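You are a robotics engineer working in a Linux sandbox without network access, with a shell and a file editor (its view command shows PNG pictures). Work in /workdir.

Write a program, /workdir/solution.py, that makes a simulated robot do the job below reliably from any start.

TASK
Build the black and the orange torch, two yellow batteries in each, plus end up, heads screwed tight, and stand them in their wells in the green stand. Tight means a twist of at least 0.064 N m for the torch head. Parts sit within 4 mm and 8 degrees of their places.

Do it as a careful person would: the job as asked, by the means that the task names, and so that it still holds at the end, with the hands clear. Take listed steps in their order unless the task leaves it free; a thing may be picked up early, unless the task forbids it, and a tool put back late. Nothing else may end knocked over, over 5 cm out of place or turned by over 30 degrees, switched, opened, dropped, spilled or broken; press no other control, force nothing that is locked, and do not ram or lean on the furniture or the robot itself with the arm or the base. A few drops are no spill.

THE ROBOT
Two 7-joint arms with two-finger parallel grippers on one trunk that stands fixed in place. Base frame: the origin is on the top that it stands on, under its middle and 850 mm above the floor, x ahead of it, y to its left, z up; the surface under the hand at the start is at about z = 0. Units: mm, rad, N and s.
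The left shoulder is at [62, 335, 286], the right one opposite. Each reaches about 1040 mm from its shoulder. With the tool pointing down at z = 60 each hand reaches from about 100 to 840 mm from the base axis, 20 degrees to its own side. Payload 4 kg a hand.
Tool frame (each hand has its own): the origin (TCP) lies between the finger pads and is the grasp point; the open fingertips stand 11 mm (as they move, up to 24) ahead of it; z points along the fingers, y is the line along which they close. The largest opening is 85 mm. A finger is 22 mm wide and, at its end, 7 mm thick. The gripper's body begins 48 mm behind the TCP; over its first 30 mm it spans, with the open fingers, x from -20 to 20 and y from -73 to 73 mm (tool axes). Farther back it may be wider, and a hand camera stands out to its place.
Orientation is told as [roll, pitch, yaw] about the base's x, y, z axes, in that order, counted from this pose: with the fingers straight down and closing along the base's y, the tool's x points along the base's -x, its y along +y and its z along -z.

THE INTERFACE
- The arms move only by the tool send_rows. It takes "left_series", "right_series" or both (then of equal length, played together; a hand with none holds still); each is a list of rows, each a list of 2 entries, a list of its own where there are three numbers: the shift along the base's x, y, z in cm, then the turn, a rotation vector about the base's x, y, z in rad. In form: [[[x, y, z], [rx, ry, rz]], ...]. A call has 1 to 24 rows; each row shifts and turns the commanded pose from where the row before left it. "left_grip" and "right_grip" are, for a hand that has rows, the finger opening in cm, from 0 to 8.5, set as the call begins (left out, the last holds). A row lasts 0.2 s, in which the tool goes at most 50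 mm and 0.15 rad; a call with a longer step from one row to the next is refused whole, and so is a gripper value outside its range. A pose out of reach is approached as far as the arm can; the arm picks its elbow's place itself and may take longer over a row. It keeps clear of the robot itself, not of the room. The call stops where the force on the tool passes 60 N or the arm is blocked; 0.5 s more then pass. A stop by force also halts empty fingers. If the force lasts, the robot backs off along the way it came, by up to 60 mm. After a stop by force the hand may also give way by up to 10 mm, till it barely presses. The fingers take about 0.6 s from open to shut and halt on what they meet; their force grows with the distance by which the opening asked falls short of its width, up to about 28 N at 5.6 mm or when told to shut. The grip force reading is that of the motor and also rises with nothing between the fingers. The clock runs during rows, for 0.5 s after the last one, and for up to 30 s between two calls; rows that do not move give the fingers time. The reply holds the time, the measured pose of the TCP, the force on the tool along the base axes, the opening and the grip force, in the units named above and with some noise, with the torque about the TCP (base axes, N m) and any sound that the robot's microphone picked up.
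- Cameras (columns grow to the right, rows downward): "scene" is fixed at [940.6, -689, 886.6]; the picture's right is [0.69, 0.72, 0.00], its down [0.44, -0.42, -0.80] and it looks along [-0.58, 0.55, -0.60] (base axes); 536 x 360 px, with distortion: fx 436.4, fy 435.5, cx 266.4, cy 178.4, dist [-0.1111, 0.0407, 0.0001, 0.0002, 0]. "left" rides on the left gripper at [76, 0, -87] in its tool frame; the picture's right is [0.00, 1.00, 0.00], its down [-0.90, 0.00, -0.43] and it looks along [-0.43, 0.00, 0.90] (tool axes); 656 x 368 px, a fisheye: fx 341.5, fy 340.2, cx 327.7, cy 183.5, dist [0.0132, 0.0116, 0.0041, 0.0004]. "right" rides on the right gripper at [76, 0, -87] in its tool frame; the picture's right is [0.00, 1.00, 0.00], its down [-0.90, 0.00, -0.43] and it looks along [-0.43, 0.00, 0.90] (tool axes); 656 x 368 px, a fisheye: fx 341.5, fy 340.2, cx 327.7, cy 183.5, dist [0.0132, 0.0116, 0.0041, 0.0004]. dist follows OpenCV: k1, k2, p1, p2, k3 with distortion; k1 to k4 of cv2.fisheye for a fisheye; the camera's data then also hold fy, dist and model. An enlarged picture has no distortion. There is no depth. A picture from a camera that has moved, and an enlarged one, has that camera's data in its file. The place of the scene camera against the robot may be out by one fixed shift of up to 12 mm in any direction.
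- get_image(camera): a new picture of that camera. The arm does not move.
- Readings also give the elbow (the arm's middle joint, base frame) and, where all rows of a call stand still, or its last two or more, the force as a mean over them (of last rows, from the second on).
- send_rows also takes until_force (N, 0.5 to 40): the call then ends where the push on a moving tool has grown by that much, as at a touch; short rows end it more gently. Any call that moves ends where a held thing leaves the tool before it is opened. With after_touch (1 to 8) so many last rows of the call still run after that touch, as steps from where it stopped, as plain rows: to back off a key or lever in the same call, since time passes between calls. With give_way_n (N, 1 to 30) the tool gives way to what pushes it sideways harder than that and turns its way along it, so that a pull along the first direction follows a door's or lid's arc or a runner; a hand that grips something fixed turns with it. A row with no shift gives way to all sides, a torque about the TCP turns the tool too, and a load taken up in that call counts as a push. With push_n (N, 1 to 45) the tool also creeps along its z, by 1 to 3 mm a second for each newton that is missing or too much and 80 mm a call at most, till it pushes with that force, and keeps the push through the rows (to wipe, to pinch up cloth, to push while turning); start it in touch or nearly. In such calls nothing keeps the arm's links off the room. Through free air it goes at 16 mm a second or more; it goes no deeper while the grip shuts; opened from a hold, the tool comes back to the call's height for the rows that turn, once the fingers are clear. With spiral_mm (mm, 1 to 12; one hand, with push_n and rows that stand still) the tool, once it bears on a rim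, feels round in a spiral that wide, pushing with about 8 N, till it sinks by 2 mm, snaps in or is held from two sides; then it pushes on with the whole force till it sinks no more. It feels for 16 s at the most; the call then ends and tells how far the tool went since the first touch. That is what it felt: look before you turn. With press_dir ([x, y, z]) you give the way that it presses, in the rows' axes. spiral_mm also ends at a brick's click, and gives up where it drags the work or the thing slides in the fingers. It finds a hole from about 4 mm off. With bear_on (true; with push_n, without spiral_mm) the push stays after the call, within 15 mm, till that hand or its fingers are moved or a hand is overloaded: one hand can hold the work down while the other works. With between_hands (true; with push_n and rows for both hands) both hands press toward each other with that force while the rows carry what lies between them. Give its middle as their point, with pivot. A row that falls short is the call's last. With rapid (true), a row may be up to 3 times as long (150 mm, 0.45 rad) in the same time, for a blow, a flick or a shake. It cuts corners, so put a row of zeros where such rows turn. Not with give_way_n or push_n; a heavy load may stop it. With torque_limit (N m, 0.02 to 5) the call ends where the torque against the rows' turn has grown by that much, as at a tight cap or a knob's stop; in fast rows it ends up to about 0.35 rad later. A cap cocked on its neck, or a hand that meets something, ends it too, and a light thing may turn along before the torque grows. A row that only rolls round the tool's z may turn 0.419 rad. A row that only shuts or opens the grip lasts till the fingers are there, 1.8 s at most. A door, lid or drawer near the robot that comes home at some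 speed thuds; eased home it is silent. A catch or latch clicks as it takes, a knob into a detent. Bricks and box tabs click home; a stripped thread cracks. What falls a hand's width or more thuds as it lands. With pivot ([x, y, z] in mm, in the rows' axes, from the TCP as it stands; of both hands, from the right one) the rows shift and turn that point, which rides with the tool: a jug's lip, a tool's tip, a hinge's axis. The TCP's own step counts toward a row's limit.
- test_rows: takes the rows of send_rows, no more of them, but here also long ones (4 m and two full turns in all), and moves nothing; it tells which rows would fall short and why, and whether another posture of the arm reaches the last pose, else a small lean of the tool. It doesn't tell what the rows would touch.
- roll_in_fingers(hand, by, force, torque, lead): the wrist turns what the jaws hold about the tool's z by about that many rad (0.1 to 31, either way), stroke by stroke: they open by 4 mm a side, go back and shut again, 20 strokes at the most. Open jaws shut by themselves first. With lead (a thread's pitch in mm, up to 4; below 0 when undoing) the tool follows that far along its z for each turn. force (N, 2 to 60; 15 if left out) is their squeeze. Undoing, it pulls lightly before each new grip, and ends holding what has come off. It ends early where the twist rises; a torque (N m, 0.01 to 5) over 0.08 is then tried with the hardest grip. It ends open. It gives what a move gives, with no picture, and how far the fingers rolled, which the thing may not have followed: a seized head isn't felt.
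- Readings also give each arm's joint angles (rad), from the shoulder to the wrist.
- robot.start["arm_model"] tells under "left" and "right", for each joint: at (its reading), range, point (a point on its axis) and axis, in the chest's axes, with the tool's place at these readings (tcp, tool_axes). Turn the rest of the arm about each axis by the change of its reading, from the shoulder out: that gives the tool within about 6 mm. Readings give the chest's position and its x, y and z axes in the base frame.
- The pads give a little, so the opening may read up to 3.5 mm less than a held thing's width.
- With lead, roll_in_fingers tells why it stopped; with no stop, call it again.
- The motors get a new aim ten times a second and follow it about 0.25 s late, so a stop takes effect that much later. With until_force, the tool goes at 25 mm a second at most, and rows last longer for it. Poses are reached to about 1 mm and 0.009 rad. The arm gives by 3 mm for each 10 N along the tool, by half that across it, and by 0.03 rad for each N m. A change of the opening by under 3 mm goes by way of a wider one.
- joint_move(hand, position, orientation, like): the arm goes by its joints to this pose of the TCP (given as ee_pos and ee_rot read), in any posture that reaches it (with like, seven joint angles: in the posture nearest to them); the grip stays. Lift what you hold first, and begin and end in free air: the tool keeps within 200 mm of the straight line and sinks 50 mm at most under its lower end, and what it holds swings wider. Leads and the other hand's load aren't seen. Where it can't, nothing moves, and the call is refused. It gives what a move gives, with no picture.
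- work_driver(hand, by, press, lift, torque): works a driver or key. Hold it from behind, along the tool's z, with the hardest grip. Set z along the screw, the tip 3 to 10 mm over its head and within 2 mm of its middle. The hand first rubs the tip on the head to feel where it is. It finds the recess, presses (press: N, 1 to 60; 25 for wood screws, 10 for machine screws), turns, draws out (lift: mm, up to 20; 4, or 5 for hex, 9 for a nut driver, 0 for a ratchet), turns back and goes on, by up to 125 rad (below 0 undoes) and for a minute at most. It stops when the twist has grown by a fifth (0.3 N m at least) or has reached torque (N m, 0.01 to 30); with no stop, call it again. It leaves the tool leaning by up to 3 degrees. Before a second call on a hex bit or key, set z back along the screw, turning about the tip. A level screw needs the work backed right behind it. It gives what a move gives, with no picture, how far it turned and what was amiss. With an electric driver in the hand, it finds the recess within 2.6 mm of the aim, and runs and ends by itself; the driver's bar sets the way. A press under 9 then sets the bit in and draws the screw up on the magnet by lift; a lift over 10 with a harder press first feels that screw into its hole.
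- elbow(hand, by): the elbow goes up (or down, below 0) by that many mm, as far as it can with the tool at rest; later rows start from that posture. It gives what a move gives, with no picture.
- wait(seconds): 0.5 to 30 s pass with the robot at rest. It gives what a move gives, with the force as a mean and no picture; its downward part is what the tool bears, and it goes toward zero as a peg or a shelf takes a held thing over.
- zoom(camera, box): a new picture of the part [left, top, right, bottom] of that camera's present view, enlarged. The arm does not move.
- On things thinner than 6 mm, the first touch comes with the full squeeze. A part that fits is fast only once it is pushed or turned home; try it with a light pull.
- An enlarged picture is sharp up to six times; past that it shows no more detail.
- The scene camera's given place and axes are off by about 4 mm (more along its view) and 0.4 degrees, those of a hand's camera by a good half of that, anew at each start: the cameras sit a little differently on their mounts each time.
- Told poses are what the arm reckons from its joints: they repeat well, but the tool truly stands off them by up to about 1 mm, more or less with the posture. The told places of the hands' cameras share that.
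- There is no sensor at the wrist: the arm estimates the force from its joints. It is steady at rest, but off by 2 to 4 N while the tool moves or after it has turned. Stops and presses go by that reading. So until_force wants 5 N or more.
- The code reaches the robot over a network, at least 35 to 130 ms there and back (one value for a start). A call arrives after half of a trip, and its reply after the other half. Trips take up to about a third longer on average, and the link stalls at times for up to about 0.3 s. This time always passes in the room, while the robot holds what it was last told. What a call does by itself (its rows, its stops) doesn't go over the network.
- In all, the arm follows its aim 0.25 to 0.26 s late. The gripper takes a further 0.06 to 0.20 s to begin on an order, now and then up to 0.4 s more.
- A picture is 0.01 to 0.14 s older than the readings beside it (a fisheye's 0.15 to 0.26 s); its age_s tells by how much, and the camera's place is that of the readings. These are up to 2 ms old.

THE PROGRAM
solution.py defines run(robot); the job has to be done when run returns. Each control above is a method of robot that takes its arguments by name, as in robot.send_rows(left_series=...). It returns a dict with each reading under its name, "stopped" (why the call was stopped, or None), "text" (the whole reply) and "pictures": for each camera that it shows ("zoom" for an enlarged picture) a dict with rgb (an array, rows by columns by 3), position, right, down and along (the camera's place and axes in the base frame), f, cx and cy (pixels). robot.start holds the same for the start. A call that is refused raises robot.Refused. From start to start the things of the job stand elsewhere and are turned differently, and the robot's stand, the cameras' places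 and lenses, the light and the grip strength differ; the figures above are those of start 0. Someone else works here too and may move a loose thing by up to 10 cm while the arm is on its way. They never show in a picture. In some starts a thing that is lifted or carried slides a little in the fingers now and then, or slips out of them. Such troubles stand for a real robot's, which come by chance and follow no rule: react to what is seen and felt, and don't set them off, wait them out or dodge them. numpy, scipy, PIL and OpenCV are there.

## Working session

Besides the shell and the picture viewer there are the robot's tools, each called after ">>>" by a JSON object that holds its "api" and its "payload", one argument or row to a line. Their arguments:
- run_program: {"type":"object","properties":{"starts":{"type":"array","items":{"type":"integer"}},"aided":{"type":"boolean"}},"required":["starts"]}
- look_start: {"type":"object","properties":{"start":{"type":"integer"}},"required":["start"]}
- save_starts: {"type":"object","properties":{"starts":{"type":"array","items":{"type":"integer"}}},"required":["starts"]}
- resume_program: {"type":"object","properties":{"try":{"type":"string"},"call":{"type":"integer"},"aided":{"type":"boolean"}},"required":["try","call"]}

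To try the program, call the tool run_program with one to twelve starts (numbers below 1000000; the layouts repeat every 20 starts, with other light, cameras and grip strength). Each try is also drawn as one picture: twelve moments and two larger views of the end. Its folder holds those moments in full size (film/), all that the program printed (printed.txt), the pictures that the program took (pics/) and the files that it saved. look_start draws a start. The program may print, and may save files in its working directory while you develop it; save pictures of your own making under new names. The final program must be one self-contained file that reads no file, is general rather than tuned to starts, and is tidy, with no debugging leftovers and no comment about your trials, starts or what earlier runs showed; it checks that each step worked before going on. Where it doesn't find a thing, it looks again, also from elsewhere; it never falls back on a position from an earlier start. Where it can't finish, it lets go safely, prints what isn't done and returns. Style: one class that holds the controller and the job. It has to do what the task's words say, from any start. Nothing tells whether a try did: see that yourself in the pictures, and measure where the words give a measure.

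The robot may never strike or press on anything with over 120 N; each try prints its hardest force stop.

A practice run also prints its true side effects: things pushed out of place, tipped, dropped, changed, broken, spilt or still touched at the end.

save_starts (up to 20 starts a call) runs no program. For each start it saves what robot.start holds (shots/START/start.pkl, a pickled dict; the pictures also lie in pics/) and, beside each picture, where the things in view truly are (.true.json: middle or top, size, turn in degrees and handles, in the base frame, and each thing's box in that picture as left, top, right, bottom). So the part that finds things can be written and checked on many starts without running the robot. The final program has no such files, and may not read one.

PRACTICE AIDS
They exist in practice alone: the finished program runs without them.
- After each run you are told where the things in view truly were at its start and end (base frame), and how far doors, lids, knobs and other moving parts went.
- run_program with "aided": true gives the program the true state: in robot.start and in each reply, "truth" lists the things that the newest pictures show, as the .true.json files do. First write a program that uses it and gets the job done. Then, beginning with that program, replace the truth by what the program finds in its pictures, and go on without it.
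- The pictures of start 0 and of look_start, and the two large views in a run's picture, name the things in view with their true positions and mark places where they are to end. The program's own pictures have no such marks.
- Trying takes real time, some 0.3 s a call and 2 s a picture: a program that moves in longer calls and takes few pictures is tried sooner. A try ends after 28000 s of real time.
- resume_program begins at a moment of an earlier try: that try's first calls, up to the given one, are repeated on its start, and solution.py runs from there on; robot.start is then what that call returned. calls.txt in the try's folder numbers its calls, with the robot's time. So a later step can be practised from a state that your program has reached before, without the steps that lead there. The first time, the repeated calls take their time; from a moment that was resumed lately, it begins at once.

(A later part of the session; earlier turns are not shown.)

View /workdir/v/s0_scene.png

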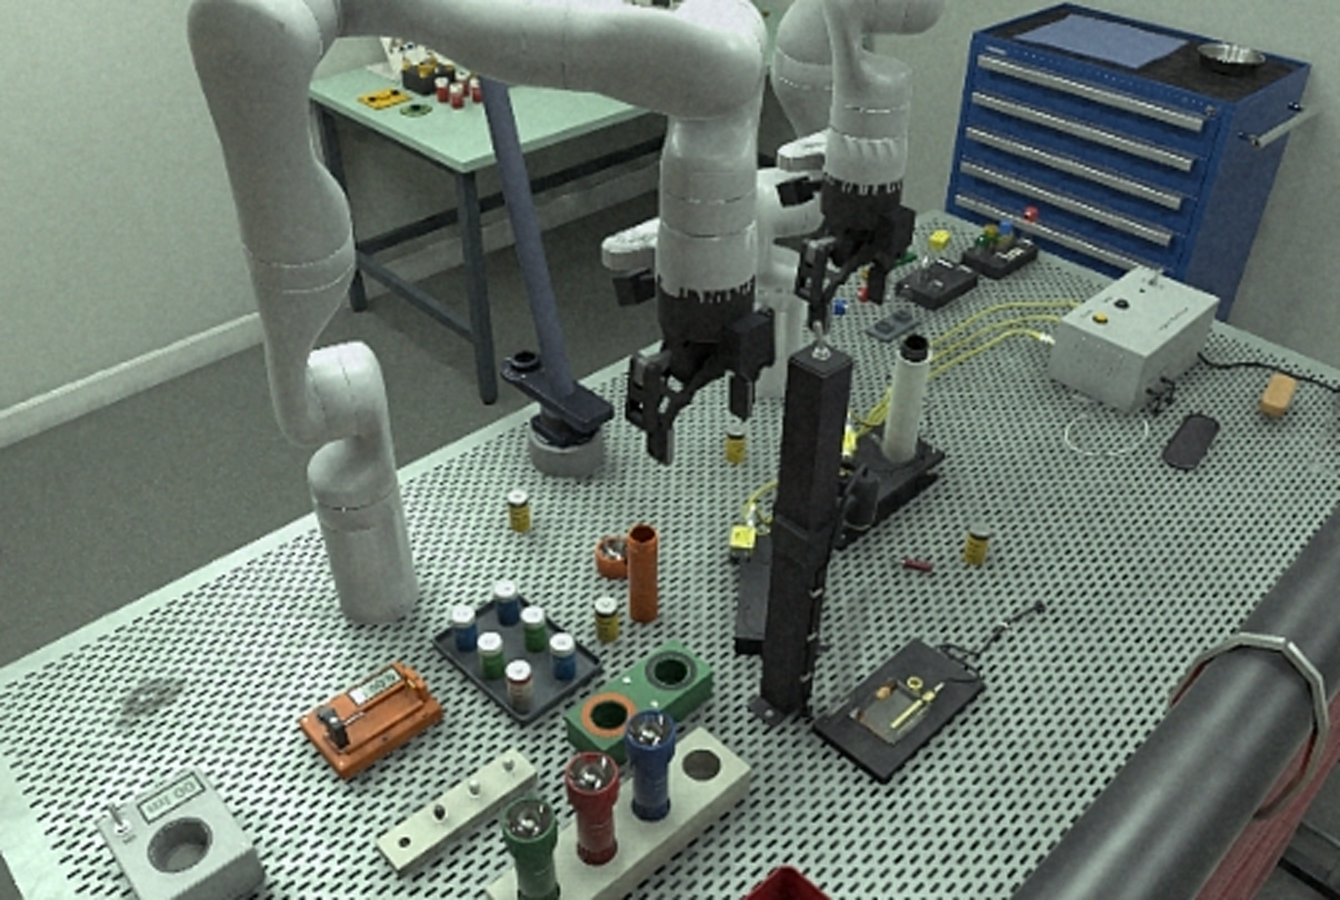

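View /workdir/v/s0_left.png

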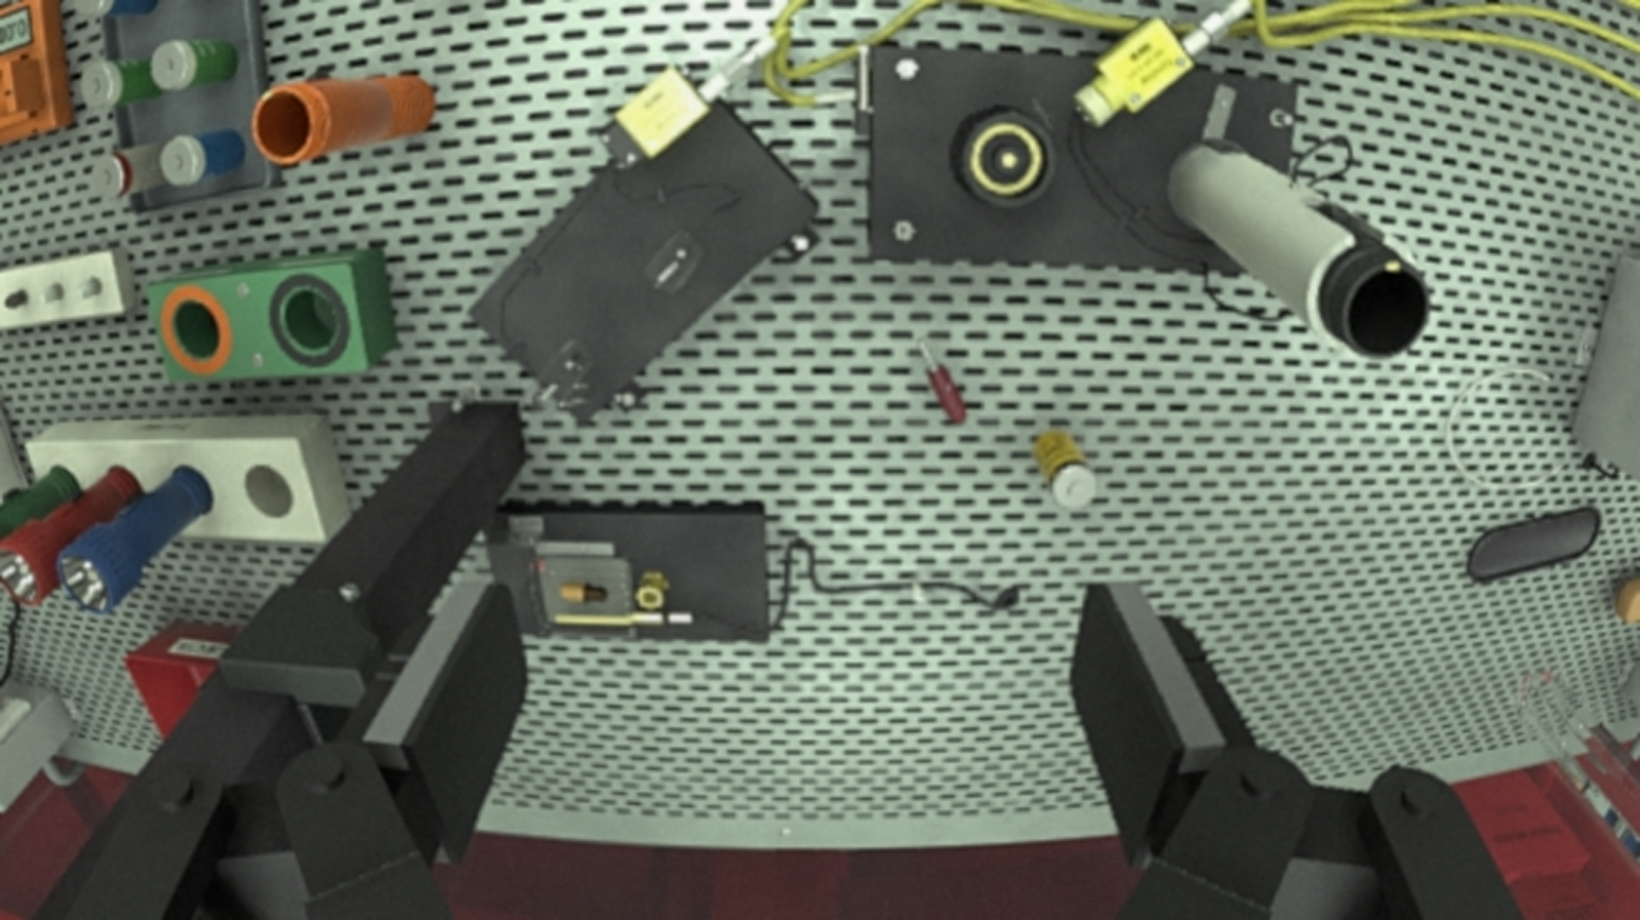

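```bash
cd /workdir; cat > tl.py <<'E'
import json,glob
names=set()
for s in range(20):
    seen={}
    for c in ['scene','left','right']:
        for t in json.load(open(f'shots/{s}/pics/000_{c}.true.json'))['things']:
            seen[(t['name'],tuple(t.get('centre',[])))]=t
            names.add(t['name'])
    o=[]
    for k,t in sorted(seen.items()):
        if k[0] in('long life battery','torch barrel') or (k[0]=='torch head' and k[1][2]<100):
            o.append(f"{k[0].split()[-1][:3]}({int(k[1][0])},{int(k[1][1])}){'' if t['tilt']==0 else 't%d'%t['tilt']}")
    import pickle
    st=pickle.load(open(f'shots/{s}/start.pkl','rb'))
    print(s,' '.join(o), 'L',st['left_ee_pos'],'R',st['right_ee_pos'], st['pictures']['scene']['position'])
print(names)
E
python3 tl.py
python3 -c "
import cv2,numpy as np
for k in range(2):
  ims=[cv2.imread(f'shots/{s}/pics/000_scene.png') for s in range(1+k*9,10+k*9)]
  cv2.imwrite(f'v/m{k}.png',np.vstack([np.hstack(ims[i*3:i*3+3]) for i in range(3)]))
"
```

```text
0 bat(71,-133) bat(157,161) bat(284,-174) bat(493,229) bar(287,-124) bar(338,270)t8 hea(207,-97) hea(323,177)t180 L [365.5, 89.6, 347.9] R [423.8, -177.7, 362.6] [ 940.6 -689.   886.6]
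1 bat(205,-276) bat(217,-198) bat(261,125) bat(272,-200) bar(188,-91) bar(388,170)t8 hea(330,-262) hea(373,77)t180 L [366.8, 83.9, 328.3] R [303.9, -223.1, 414.5] [  55.5  -51.4 1092.9]
2 bat(29,-126) bat(209,-205) bat(285,50) bat(401,-267) bar(228,-124) bar(388,120)t8 hea(273,-277) hea(373,27)t180 L [459.6, -10.7, 375.2] R [471.8, -439.5, 342.0] [ 129.7  -16.9 1165.2]
3 bat(28,-136) bat(119,-51) bat(213,200) bat(215,48) bar(299,-130) bar(338,270)t8 hea(259,-57) hea(323,177)t180 L [438.6, 320.5, 327.5] R [459.7, 0.6, 362.0] [-163.6  373.7  904.3]
4 bat(247,-125) bat(276,70) bat(284,-70) bat(430,-152) bar(165,-126) bar(388,220)t8 hea(260,-195) hea(373,127)t180 L [421.0, 184.4, 349.3] R [324.5, -190.2, 420.4] [   34.1 -1100.4   797.5]
5 bat(52,-186) bat(172,-122) bat(227,124) bat(244,-77) bar(83,-67) bar(338,270)t8 hea(192,-17) hea(323,177)t180 L [436.2, 324.2, 319.4] R [368.1, -78.8, 418.3] [  38.5  -60.9 1066.6]
6 bat(57,-163) bat(266,-29) bat(302,-149) bat(311,-96) bar(110,34) bar(338,270)t8 hea(238,-112) hea(323,177)t180 L [336.5, 167.3, 410.2] R [356.1, -120.1, 369.2] [  25.    73.4 1043.1]
7 bat(145,-113) bat(262,66) bat(311,-90) bat(320,-242) bar(132,-226) bar(388,170)t8 hea(263,-176) hea(373,77)t180 L [366.3, 84.3, 393.7] R [310.2, -212.5, 404.9] [234.8 657.6 745. ]
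8 bat(150,45) bat(186,198) bat(207,262) bat(474,6) bar(74,-69) bar(338,270)t8 hea(153,-151) hea(323,177)t180 L [399.0, 483.4, 346.6] R [376.6, -5.9, 398.2] [ -73.3  -39.6 1083.6]
9 bat(67,159) bat(213,207) bat(265,47) bat(267,-40) bar(-40,97) bar(338,370)t8 hea(146,-41) hea(323,277)t180 L [399.7, 367.7, 338.2] R [372.1, -54.6, 384.5] [ -40.8  192.9 1044.6]
10 bat(45,73) bat(90,-32) bat(103,-84) bat(363,-27) bar(202,95) bar(388,320)t8 hea(276,-99) hea(373,227)t180 L [329.4, 181.0, 415.5] R [366.2, -87.3, 389.1] [  40.4   81.5 1125.6]
11 bat(83,-102) bat(208,114) bat(210,198) bat(326,-116) bar(205,28) bar(338,270)t8 hea(214,-84) hea(323,177)t180 L [387.8, 246.3, 347.5] R [370.1, -64.8, 354.2] [-316.4  273.7  949.5]
12 bat(121,-7) bat(139,-204) bat(176,-69) bat(538,162) bar(47,-109) bar(388,220)t8 hea(242,-157) hea(373,127)t180 L [423.4, 179.2, 329.8] R [461.9, -287.3, 318.8] [ -89.  -141.3 1041.9]
13 bat(112,-82) bat(165,-154) bat(215,-183) bat(283,161) bar(339,-97) bar(388,220)t8 hea(288,-170) hea(373,127)t180 L [332.8, 175.9, 415.9] R [364.6, -91.5, 406.2] [ 447.8 -789.8  665.5]
14 bat(108,-66) bat(136,-183) bat(217,116) bat(326,-135) bar(252,-156) bar(338,220)t8 hea(242,-53) hea(323,127)t180 L [412.9, 201.9, 352.1] R [362.3, -102.4, 385.2] [ 447.5 -717.8  728.2]
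15 bat(92,7) bat(168,-1) bat(243,-14) bat(330,-108) bar(264,-159) bar(388,270)t8 hea(256,-81) hea(373,177)t180 L [380.8, 257.8, 382.5] R [369.7, -72.1, 404.7] [ 762.3 -787.9  992.8]
16 bat(129,-193) bat(168,-23) bat(263,-22) bat(314,-154) bar(162,92) bar(388,170)t8 hea(245,-145) hea(373,77)t180 L [542.7, 33.0, 319.4] R [506.9, -436.9, 329.9] [ 356.6   -9.4 1093.2]
17 bat(168,87) bat(249,-134) bat(295,-174) bat(348,-142) bar(214,-53) bar(388,170)t8 hea(253,-247) hea(373,77)t180 L [365.0, 90.5, 339.3] R [361.8, -284.1, 335.5] [612.4 576.4 638.3]
18 bat(93,25) bat(99,-77) bat(370,-139) bat(500,157) bar(228,23) bar(388,220)t8 hea(304,-125) hea(373,127)t180 L [353.3, 129.8, 414.1] R [442.6, -127.0, 317.3] [ 180.  -106.8 1048.6]
19 bat(46,-141) bat(154,-40) bat(209,-157) bat(317,-116) bar(101,-95) bar(338,271)t8 hea(242,-56) hea(323,177)t180 L [354.5, 125.8, 393.4] R [348.4, -141.8, 423.3] [ 127.5  -59.2 1080.1]
{'black torch switch', 'sprung fixture plate', 'white wire', 'long life battery', 'black torch tail spring', 'limit switch roller lever', 'optical fibre', 'torch', 'torch barrel', 'torch bulb', 'orange torch switch', 'banana plug', 'alkaline battery', 'red torch switch', 'torch head', 'rechargeable battery', 'green torch switch', 'inspection lamp switch', 'blue torch switch'}
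```

View /workdir/v/m0.png

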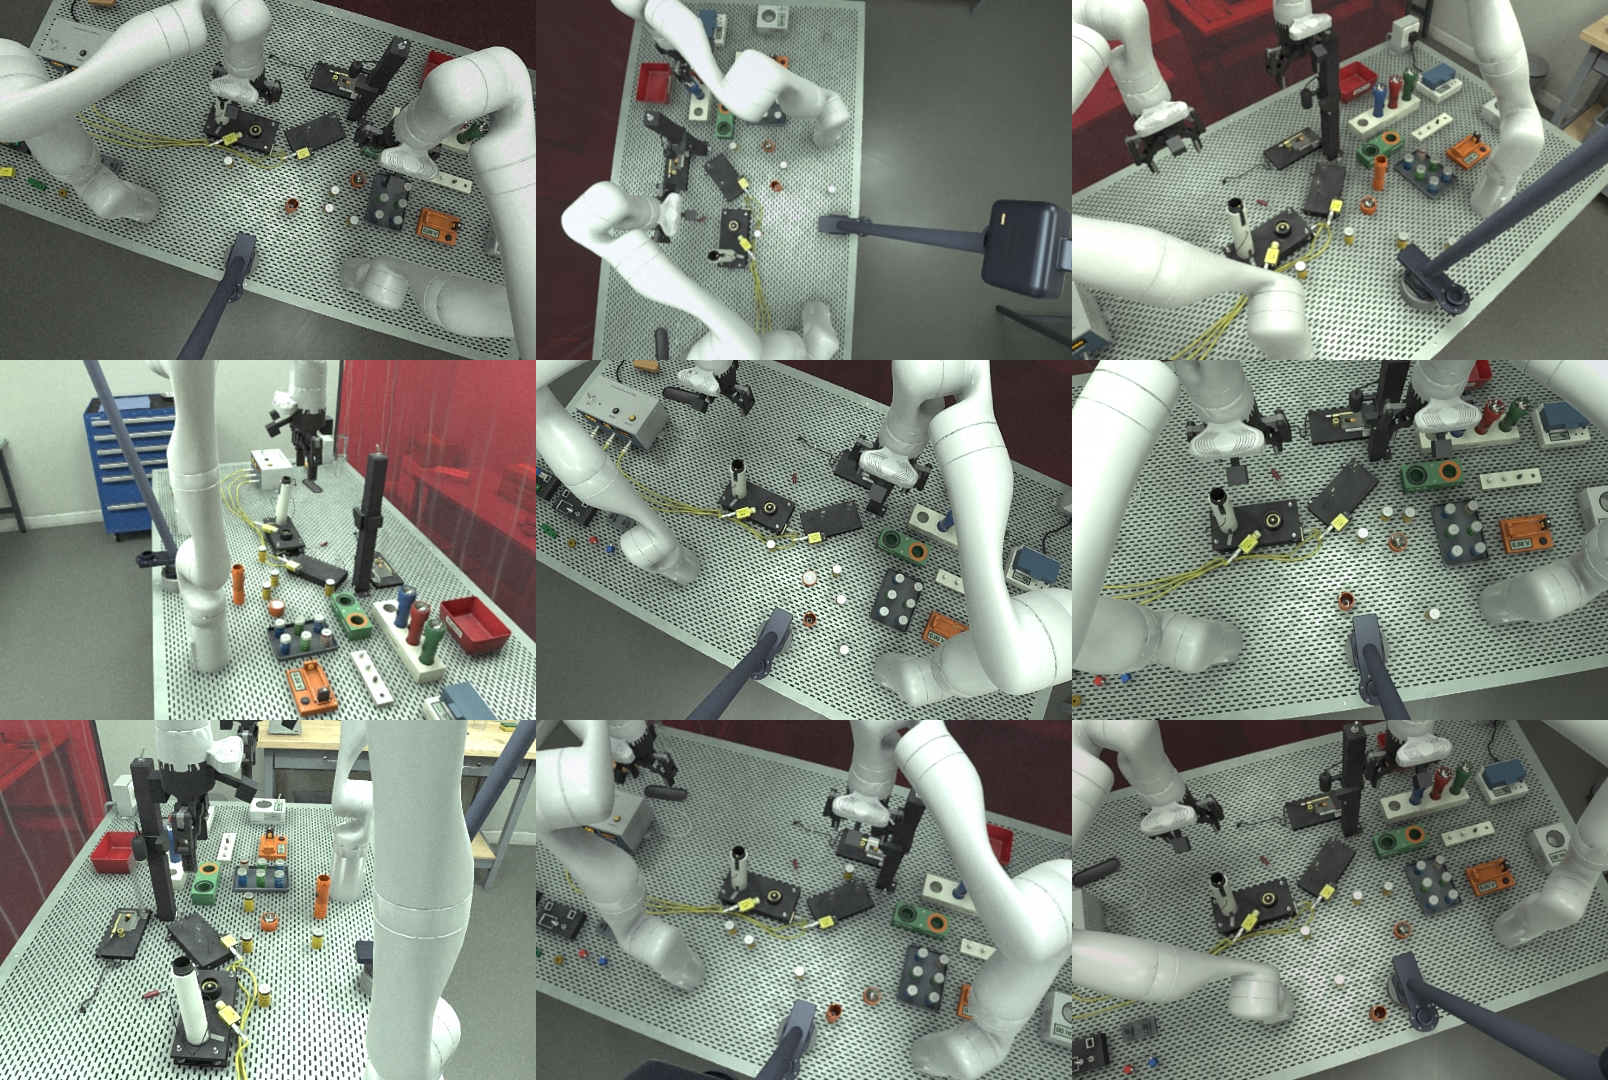

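>>> {"api": "look_start", "payload": {
  "start": 9
}}

```text
clock: 0.0
left_ee_pos: [399.7, 367.7, 338.2]
left_ee_rot: [-0.002, 0.0, 0.0]
left_wrist_force: [0.0, 0.0, 0.0]
left_moment: [0.0, 0.0, 0.0]
left_grip_width: 85.2
left_grasp_force: 0.0
left_joint angles: [1.913, -0.651, 1.286, 1.703, 0.62, 1.632, 2.492]
left_elbow: [152.8, 562.2, 623.8]
right_ee_pos: [372.1, -54.6, 384.5]
right_ee_rot: [0.0, 0.0, 0.0]
right_wrist_force: [0.0, 0.0, 0.0]
right_moment: [0.0, 0.0, 0.0]
right_grip_width: 85.2
right_grasp_force: 0.0
right_joint angles: [0.705, 0.244, -0.019, 1.326, 0.005, 1.571, 2.417]
right_elbow: [141.1, -268.0, 693.9]
chest position: [0.1, -0.1, 285.8]
chest axes: [[1.0, -0.0002, 0.0], [0.0002, 1.0, 0.0], [0.0, 0.0, 1.0]]
pictures: runs/002_start9/pics/000_scene.png, runs/002_start9/pics/000_right.png, runs/002_start9/pics/000_left.png
```

View /workdir/runs/002_start9/pics/000_scene.png

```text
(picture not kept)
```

View /workdir/v/m1.png

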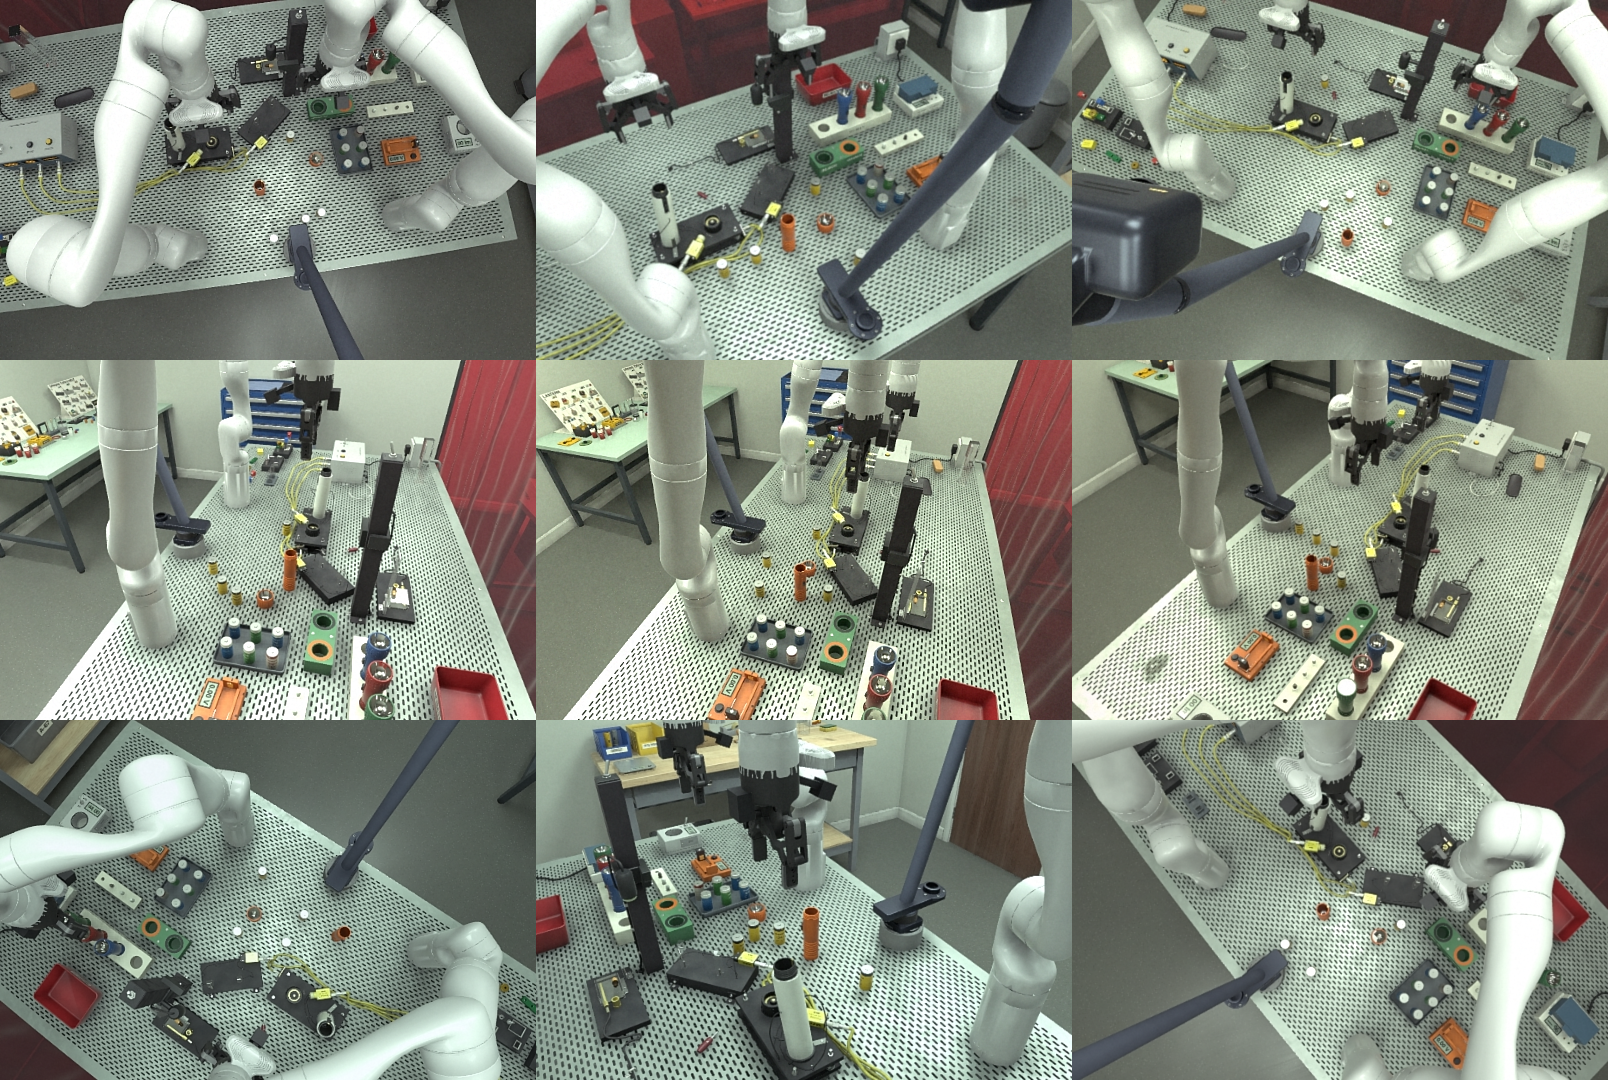

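```bash
cd /workdir; mkdir -p dev; cat > dev/lib.py <<'E'
import numpy as np, cv2, pickle, time
from scipy.spatial.transform import Rotation as Rot
R0=np.diag([-1.,1,-1])
def rpy2R(r): return Rot.from_euler('xyz',r).as_matrix()@R0
def R2rpy(R): return Rot.from_matrix(R@R0).as_euler('xyz')
def rv(v): return Rot.from_rotvec(v).as_matrix()
def unit(v): v=np.array(v,float); return v/np.linalg.norm(v)
def frame(z,x):
    z=unit(z); x=np.array(x,float); x=unit(x-z*(x@z)); return np.column_stack([x,np.cross(z,x),z])
def down(yaw): return rv([0,0,yaw])@R0
class B:
    def __init__(s,robot):
        s.r=robot; s.last=robot.start; s.n=0
    def pos(s,h): return np.array(s.last[h+'_ee_pos'],float)
    def rot(s,h): return rpy2R(s.last[h+'_ee_rot'])
    def show(s,h,tag=''):
        l=s.last
        print(tag,h,'t',l['clock'],'p',l[h+'_ee_pos'],'r',l[h+'_ee_rot'],'F',l[h+'_wrist_force'],'M',l[h+'_moment'],'w',l[h+'_grip_width'],'g',l[h+'_grasp_force'],'stop',l['stopped'])
    def move(s,h,p=None,R=None,grip=None,step=40,ang=0.13,still=0,**kw):
        p0,Ra=s.pos(h),s.rot(h)
        p=p0 if p is None else np.array(p,float); R=Ra if R is None else R
        d=p-p0; w=Rot.from_matrix(R@Ra.T).as_rotvec()
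        n=int(max(1,np.ceil(np.linalg.norm(d)/step),np.ceil(np.linalg.norm(w)/ang)))
        rows=[[list(d/n/10),list(w/n)]]*n+[[[0,0,0],[0,0,0]]]*still
        while rows:
            a={h+'_series':rows[:24]}; rows=rows[24:]
            if grip is not None: a[h+'_grip']=grip/10
            s.last=s.r.send_rows(**a,**kw)
            if s.last['stopped']: break
        s.show(h,'move')
        return s.last
    def save(s,name,pic):
        pickle.dump(pic,open(name+'.pkl','wb')); cv2.imwrite(name+'.png',pic['rgb'][...,::-1])
    def img(s,c,name=None):
        r=s.r.get_image(camera=c); p=r['pictures'][c]
        if name: s.save(name,p)
        return p
    def zoom(s,c,box,name=None):
        r=s.r.zoom(camera=c,box=[int(v) for v in box]); p=r['pictures']['zoom']
        if name: s.save(name,p)
        return p
def project(pic,P):
    P=np.atleast_2d(P)-np.array(pic['position'])
    x,y,z=P@np.array(pic['right']),P@np.array(pic['down']),P@np.array(pic['along'])
    f,fy=pic['f'],pic.get('fy',pic['f'])
    m=pic.get('model')
    if m=='fisheye':
        r=np.hypot(x,y)+1e-9; t=np.arctan2(r,z); k=pic['dist']
        td=t*(1+k[0]*t**2+k[1]*t**4+k[2]*t**6+k[3]*t**8); a,b=x/r*td,y/r*td
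    elif m=='radial':
        a,b=x/z,y/z; k=pic['dist']; r2=a*a+b*b; g=1+k[0]*r2+k[1]*r2*r2+k[4]*r2**3
        a,b=a*g+2*k[2]*a*b+k[3]*(r2+2*a*a),b*g+k[2]*(r2+2*b*b)+2*k[3]*a*b
    else: a,b=x/z,y/z
    return np.stack([pic['cx']+f*a,pic['cy']+fy*b],1)
E
cat > dev/e1.py <<'E'
def run(robot):
    b=B(robot)
    def zoomat(h,P,half,name):
        pic=b.img(h,name+'_full')
        u,v=project(pic,P)[0]
        z=b.zoom(h,[max(0,u-half),max(0,v-half),min(656,u+half),min(368,v+half)],name)
        print(name,u,v,{k:(x if k!='rgb' else x.shape) for k,x in z.items()})
    r=b.move('left',[340,260,330])
    print(r.keys(), r['text'], r['pictures'].keys())
    zoomat('left',[339,262,215],70,'bb_top')
    b.move('left',[323,177,300])
    b.move('left',[323,150,140])
    zoomat('left',[323,177,60],70,'bh_top')
    b.move('left',[323,150,330])
    # side view of the tube
    b.move('left',[240,230,290],frame([0.6,0.2,-0.75],[0,0,1])@np.diag([-1,-1,1]))
    zoomat('left',[339,265,200],90,'bb_side')
    b.move('right',[380,-230,362])
    b.move('right',[380,-230,160])
    zoomat('right',[400,-210,30],110,'stand')
    b.move('right',[290,-150,220])
    zoomat('right',[287,-124,100],90,'ob')
    zoomat('right',[284,-174,50],50,'bat')
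    b.move('right',[207,-110,200])
    zoomat('right',[207,-97,20],50,'oh')
    b.img('scene','scene')
E
cat > mk.sh <<'E'
cat dev/lib.py dev/$1.py > solution.py
E
sh mk.sh e1
```

```text
(no output)
```

>>> {"api": "run_program", "payload": {
  "starts": [0],
  "aided": true
}}

```text
start 0: the program ran to its end; ended at 16 s after 24 calls; force stops 0; side effects: none; picture: runs/003_start0/film.png
truly, at the start (base frame, mm): torch barrel middle [338.0, 270.0, 162.0], turned -81.0 degrees; long life battery middle [493.0, 229.0, 25.0], turned -31.0 degrees; long life battery middle [284.0, -174.0, 25.0], turned -2.0 degrees; torch barrel middle [287.0, -124.0, 61.0], turned -67.0 degrees; long life battery middle [71.0, -133.0, 25.0], turned 52.0 degrees; long life battery middle [157.0, 161.0, 25.0], turned 106.0 degrees; torch head middle [323.0, 177.0, 51.0], turned -90.0 degrees; torch head middle [207.0, -97.0, 15.0], turned -87.0 degrees; inspection lamp switch middle [475.0, -98.0, 441.0], turned to -18.0 degrees (shut -18.0, open 18.0); black torch switch middle [320.0, 265.0, 181.0], slid to -0.0 (shut 0.0, open 7.0); torch head middle [500.0, -308.0, 135.0], turned -82.0 degrees; optical fibre middle [350.0, 48.0, 60.0]; torch head middle [500.0, -373.0, 135.0], turned -102.0 degrees; blue torch switch middle [481.0, -310.0, 87.0], slid to 0.0 (shut 0.0, open 7.0); optical fibre middle [372.0, 274.0, 97.0]; limit switch roller lever middle [293.0, 115.0, 26.0], turned to -0.0 degrees (shut 0.0, open 9.0)
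truly, at the end (base frame, mm): torch barrel middle [338.0, 270.0, 162.0], turned -81.0 degrees; long life battery middle [493.0, 229.0, 25.0], turned -31.0 degrees; long life battery middle [284.0, -174.0, 25.0], turned -2.0 degrees; torch barrel middle [287.0, -124.0, 61.0], turned -67.0 degrees; long life battery middle [71.0, -133.0, 25.0], turned 52.0 degrees; long life battery middle [157.0, 161.0, 25.0], turned 106.0 degrees; torch head middle [323.0, 177.0, 51.0], turned -90.0 degrees; torch head middle [207.0, -97.0, 15.0], turned -87.0 degrees; orange torch switch middle [270.0, -132.0, 79.0], slid to 0.0 (shut 0.0, open 7.0); black torch switch middle [320.0, 265.0, 181.0], slid to -0.0 (shut 0.0, open 7.0); optical fibre middle [309.0, 309.0, 106.0]; alkaline battery middle [193.0, -242.0, 29.0], turned -140.0 degrees; rechargeable battery middle [245.0, -244.0, 29.0], turned -90.0 degrees; alkaline battery middle [297.0, -246.0, 29.0], turned -40.0 degrees; optical fibre middle [372.0, 274.0, 97.0]; sprung fixture plate middle [324.0, 245.0, 57.0], slid to -0.0 (shut 0.0, open 4.0)
truly, parts that move: inspection lamp switch turns from -18 (shut) to 18 (open) degrees: -18 at the start, -18 to -18 on the way, -18 at the end; black torch switch slides from 0 (shut) to 7 (open) mm: -0 at the start, -0 to -0 on the way, -0 at the end; blue torch switch slides from 0 (shut) to 7 (open) mm: 0 at the start, 0 to 0 on the way, 0 at the end; limit switch roller lever turns from 0 (shut) to 9 (open) degrees: -0 at the start, -0 to -0 on the way, -0 at the end; sprung fixture plate slides from 0 (shut) to 4 (open) mm: -0 at the start, -0 to -0 on the way, -0 at the end; orange torch switch slides from 0 (shut) to 7 (open) mm: 0 at the start, 0 to 0 on the way, 0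 at the end
]), 'right': array([ 2.9e-03,  1.0e+00, -8.0e-04]), 'down': array([ 0.9021, -0.0023,  0.4317]), 'along': array([ 0.4317, -0.0021, -0.9021]), 'f': 1509.1, 'cx': 100.0, 'cy': 363.9, 'age_s': 0.212, 'rgb': (656, 656, 3)}
move left t 7.8 p [322.5, 149.7, 330.6] r [0.0, -0.002, -0.002] F [-1.9, -1.5, -0.5] M [0.25, -0.31, -0.09] w 85.1 g 0.0 stop None
move left t 9.6 p [239.6, 229.7, 289.0] r [-0.002, -0.704, 0.321] F [-0.2, -1.2, 1.8] M [0.22, 0.22, 0.07] w 85.1 g 0.0 stop None
bb_side 330.9320930807154 174.21237771057076 {'position': array([132.4, 194.8, 305.5]), 'right': array([-0.3135,  0.9496, -0.0044]), 'down': array([0.3885, 0.1325, 0.9119]), 'along': array([ 0.8665,  0.2841, -0.4104]), 'f': 1182.2, 'cx': 319.1, 'cy': 364.3, 'age_s': 0.233, 'rgb': (656, 656, 3)}
move right t 10.7 p [379.5, -229.7, 362.0] r [0.002, -0.002, 0.0] F [-0.1, 0.3, 1.0] M [0.04, 0.04, -0.02] w 85.1 g 0.0 stop None
move right t 12.6 p [380.1, -230.3, 160.1] r [0.0, 0.002, 0.0] F [-0.3, -0.1, 0.3] M [0.03, 0.23, 0.03] w 85.1 g 0.1 stop None
stand 358.9372451112247 174.0430249900118 {'position': array([ 304.1, -231.1,  246.7]), 'right': array([ 0.0012,  1.    , -0.0024]), 'down': array([0.9027, 0.    , 0.4302]), 'along': array([ 0.4302, -0.0026, -0.9027]), 'f': 924.6, 'cx': 232.7, 'cy': 358.4, 'age_s': 0.211, 'rgb': (656, 656, 3)}
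move right t 14.2 p [290.0, -150.2, 220.1] r [-0.002, -0.002, 0.002] F [-1.1, -0.2, 0.1] M [0.04, -0.1, 0.02] w 85.1 g 0.1 stop None
ob 370.2795654473749 147.63548607373733 {'position': array([ 214. , -150.7,  306.3]), 'right': array([ 4.0e-04,  1.0e+00, -3.3e-03]), 'down': array([0.902 , 0.001 , 0.4318]), 'along': array([ 0.4318, -0.0031, -0.902 ]), 'f': 1138.2, 'cx': 168.4, 'cy': 466.1, 'age_s': 0.191, 'rgb': (656, 656, 3)}
bat 298.8338520440999 122.37482901307337 {'position': array([ 214.2, -150.8,  306.3]), 'right': array([ 9.0e-04,  1.0e+00, -2.8e-03]), 'down': array([9.022e-01, 4.000e-04, 4.314e-01]), 'along': array([ 0.4314, -0.0029, -0.9022]), 'f': 2103.6, 'cx': 521.9, 'cy': 727.2, 'age_s': 0.207, 'rgb': (656, 656, 3)}
move right t 15.8 p [206.9, -110.5, 200.0] r [-0.002, -0.002, 0.0] F [-0.7, -0.1, 0.9] M [-0.11, -0.23, 0.05] w 85.1 g 0.1 stop None
oh 345.7331653040789 125.90395224403667 {'position': array([ 131.1, -110.7,  286.5]), 'right': array([ 0.001 ,  1.    , -0.0027]), 'down': array([9.018e-01, 2.000e-04, 4.321e-01]), 'along': array([ 0.4321, -0.0029, -0.9018]), 'f': 2124.9, 'cx': 213.9, 'cy': 709.0, 'age_s': 0.198, 'rgb': (656, 656, 3)}
```

```bash
cd /workdir; ls -R runs/003_start0 | head -80; head -c 3500 runs/003_start0/printed.txt; cat runs/003_start0/calls.txt | head; cat > mont.py <<'E'
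import sys,cv2,numpy as np
out=sys.argv[1]; cols=int(sys.argv[2]); W=int(sys.argv[3]); fs=sys.argv[4:]
ims=[]
for f in fs:
    im=cv2.imread(f); k=W/im.shape[1]; im=cv2.resize(im,None,fx=k,fy=k,interpolation=cv2.INTER_AREA if k<1 else cv2.INTER_CUBIC)[:, :W]
    im=np.pad(im,((0,0),(0,W-im.shape[1]),(0,0)))
    cv2.putText(im,f.split('/')[-1][:-4],(3,14),0,0.5,(255,0,255),1); ims.append(im)
rows=[]
for i in range(0,len(ims),cols):
    r=ims[i:i+cols]; H=max(m.shape[0] for m in r)
    r=[np.pad(m,((0,H-m.shape[0]),(0,0),(0,0))) for m in r]
    while len(r)<cols: r.append(np.zeros_like(r[0]))
    rows.append(np.hstack(r))
cv2.imwrite(out,np.vstack(rows))
E
```

```text
runs/003_start0:
bat.pkl
bat.png
bat_full.pkl
bat_full.png
bb_side.pkl
bb_side.png
bb_side_full.pkl
bb_side_full.png
bb_top.pkl
bb_top.png
bb_top_full.pkl
bb_top_full.png
bh_top.pkl
bh_top.png
bh_top_full.pkl
bh_top_full.png
calls.txt
film
film.png
ob.pkl
ob.png
ob_full.pkl
ob_full.png
oh.pkl
oh.png
oh_full.pkl
oh_full.png
pics
printed.txt
scene.pkl
scene.png
solution.py
stand.pkl
stand.png
stand_full.pkl
stand_full.png

runs/003_start0/film:
00_0s.png
01_0s.png
02_5s.png
03_5s.png
04_11s.png
05_11s.png
06_16s.png
07_16s.png
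08_16s.png
09_16s.png
10_16s.png
11_16s.png

runs/003_start0/pics:
000_left.json
000_left.png
000_right.json
000_right.png
000_scene.json
000_scene.png
002_left.json
002_left.png
003_zoom.json
003_zoom.png
007_left.json
007_left.png
008_zoom.json
008_zoom.png
011_left.json
011_left.png
012_zoom.json
012_zoom.png
016_right.json
016_right.png
017_zoom.json
017_zoom.png
019_right.json
019_right.png
020_zoom.json
020_zoom.png
021_right.json
move left t 1.7 p [339.5, 260.1, 329.8] r [-0.002, -0.001, 0.0] F [0.2, -1.0, 0.4] M [0.11, 0.0, -0.12] w 85.1 g 0.1 stop None
dict_keys(['stopped', 'text', 'clock', 'left_ee_pos', 'left_ee_rot', 'left_wrist_force', 'left_moment', 'left_grip_width', 'left_grasp_force', 'left_joint angles', 'left_elbow', 'right_ee_pos', 'right_ee_rot', 'right_wrist_force', 'right_moment', 'right_grip_width', 'right_grasp_force', 'right_joint angles', 'right_elbow', "left joints allow a turn about the tool's z of", 'chest position', 'chest axes', 'truth', 'pictures']) clock: 1.7
left_ee_pos: [339.5, 260.1, 329.8]
left_ee_rot: [-0.002, -0.001, 0.0]
left_wrist_force: [0.2, -1.0, 0.4]
left_moment: [0.11, 0.0, -0.12]
left_grip_width: 85.1
left_grasp_force: 0.1
left_joint angles: [0.12, -0.044, -0.112, 1.829, -0.005, 1.354, 2.909]
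left_elbow: [42.0, 338.0, 705.8]
right_ee_pos: [423.7, -177.6, 362.6]
right_ee_rot: [0.0, 0.0, 0.0]
right_wrist_force: [-1.8, -0.5, -0.3]
right_moment: [0.11, -0.23, 0.0]
right_grip_width: 85.1
right_grasp_force: 0.1
right_joint angles: [-0.279, 0.312, -0.935, 1.438, 0.25, 1.517, 2.496]
right_elbow: [176.9, -371.8, 688.2]
left joints allow a turn about the tool's z of: [0.175, -5.934]
chest position: [-0.1, -0.1, 286.1]
chest axes: [[1.0, 0.0001, 0.0], [-0.0001, 1.0, 0.0], [0.0, 0.0, 1.0]] dict_keys([])
bb_top 329.97953628574857 151.81377460171967 {'position': array([264.7, 261.4, 415.4]), 'right': array([ 0.0025,  1.    , -0.0019]), 'down': array([ 0.9013, -0.0014,  0.4331]), 'along': array([ 0.4331, -0.0028, -0.9013]), 'f': 1532.6, 'cx': 321.7, 'cy': 483.3, 'age_s': 0.219, 'rgb': (656, 656, 3)}
move left t 3.8 p [323.9, 177.7, 300.5] r [0.0, -0.001, -0.002] F [-0.8, -1.9, 1.0] M [0.31, 0.0, 0.06] w 85.1 g 0.0 stop None
move left t 5.3 p [322.8, 150.3, 139.6] r [0.001, 0.002, -0.002] F [-1.0, -2.1, 0.7] M [0.39, -0.05, 0.03] w 85.1 g 0.1 stop None
bh_top 376.1816562464949 176.19435717847168 {'position': array([247.9, 151.4, 225.8]), 'right': array([ 2.9e-03,  1.0e+00, -8.0e-04]), 'down': array([ 0.9021, -0.0023,  0.4317]), 'along': array([ 0.4317, -0.0021, -0.9021]), 'f': 1509.1, 'cx': 100.0, 'cy': 363.9, 'age_s': 0.212, 'rgb': (656, 656, 3)}
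move left t 7.8 p [322.5, 149.7, 330.6] r [0.0, -0.002, -0.002] F [-1.9, -1.5, -0.5] M [0.25, -0.31, -0.09] w 85.1 g 0.0 stop None
move left t 9.6 p [239.6, 229.7, 289.0] r [-0.002, -0.704, 0.321] F [-0.2, -1.2, 1.8] M [0.22, 0.22, 0.07] w 85.1 g 0.0 stop None
bb_side 330.9320930807154 174.21237771057076 {'position': array([132.4, 194.8, 305.5]), 'right': array([-0.3135,  0.9496, -0.0044]), 'down': array([0.3885, 0.1325, 0.9119]), 'along': array([ 0.8665,  0.2841, -0.4104]), 'f': 1182.2, 'cx': 319.1, 'cy': 364.3, 'age_s': 0.233, 'rgb': (656, 656, 3)}
move right t 10.7 p [379.5, -229.7, 362.0] r [0.002, -0.002, 0.0] F [-0.1, 0.3, 1.0] M [0.04, 0.04, -0.02] w 85.1 g 0.0 stop None
move right t 12.6 p [380.1, -230.3, 160.1] r [0.0, 0.002, 0.0] F [-0.3, -0.1, 0.3] M [0.03, 0.23, 0.03] w 85.1 g 0.1 stop None
stand 358.9372451112247 174.0430249900118 {'position': array([ 304.1, -231.1,  246.7]), 'right': array([ 0.0012,  1.    , -0.0024]), 'down': array([0.9027, 0.    , 0.4302]), 'along': array([ 0.4302, -0.0026, -0.9027]), 'f': 924.6, 'cx': 232.7, 'cy': 358.4, 'age_s': 0.211, 'rgb': (656, 656, 3)}
move right t 14.2 p [290.0, -150.2, 220.1] r [-0.002, -0.002, 0.002] F [-1.1, -0.2, 0.1] M [0.04, -0.1, 0.02] w 85.1 g 0.1 stop None
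ob 370.2795654473749 147.63548607373733 {'position': array([ 214. , -150.1 1.7 s send_rows
2 1.8 s get_image
3 1.9 s zoom
4 3.8 s send_rows
5 5.3 s send_rows
6 5.4 s get_image
7 5.5 s zoom
8 7.8 s send_rows
9 9.6 s send_rows
10 9.6 s get_image
```

```bash
cd /workdir; d=runs/003_start0; python3 mont.py v/a.png 3 600 $d/bb_top.png $d/bh_top.png $d/bb_side.png $d/stand.png $d/ob.png $d/bat.png;  python3 mont.py v/b.png 2 800 $d/bb_side_full.png $d/stand_full.png $d/oh_full.png $d/oh.png
```

```text
(no output)
```

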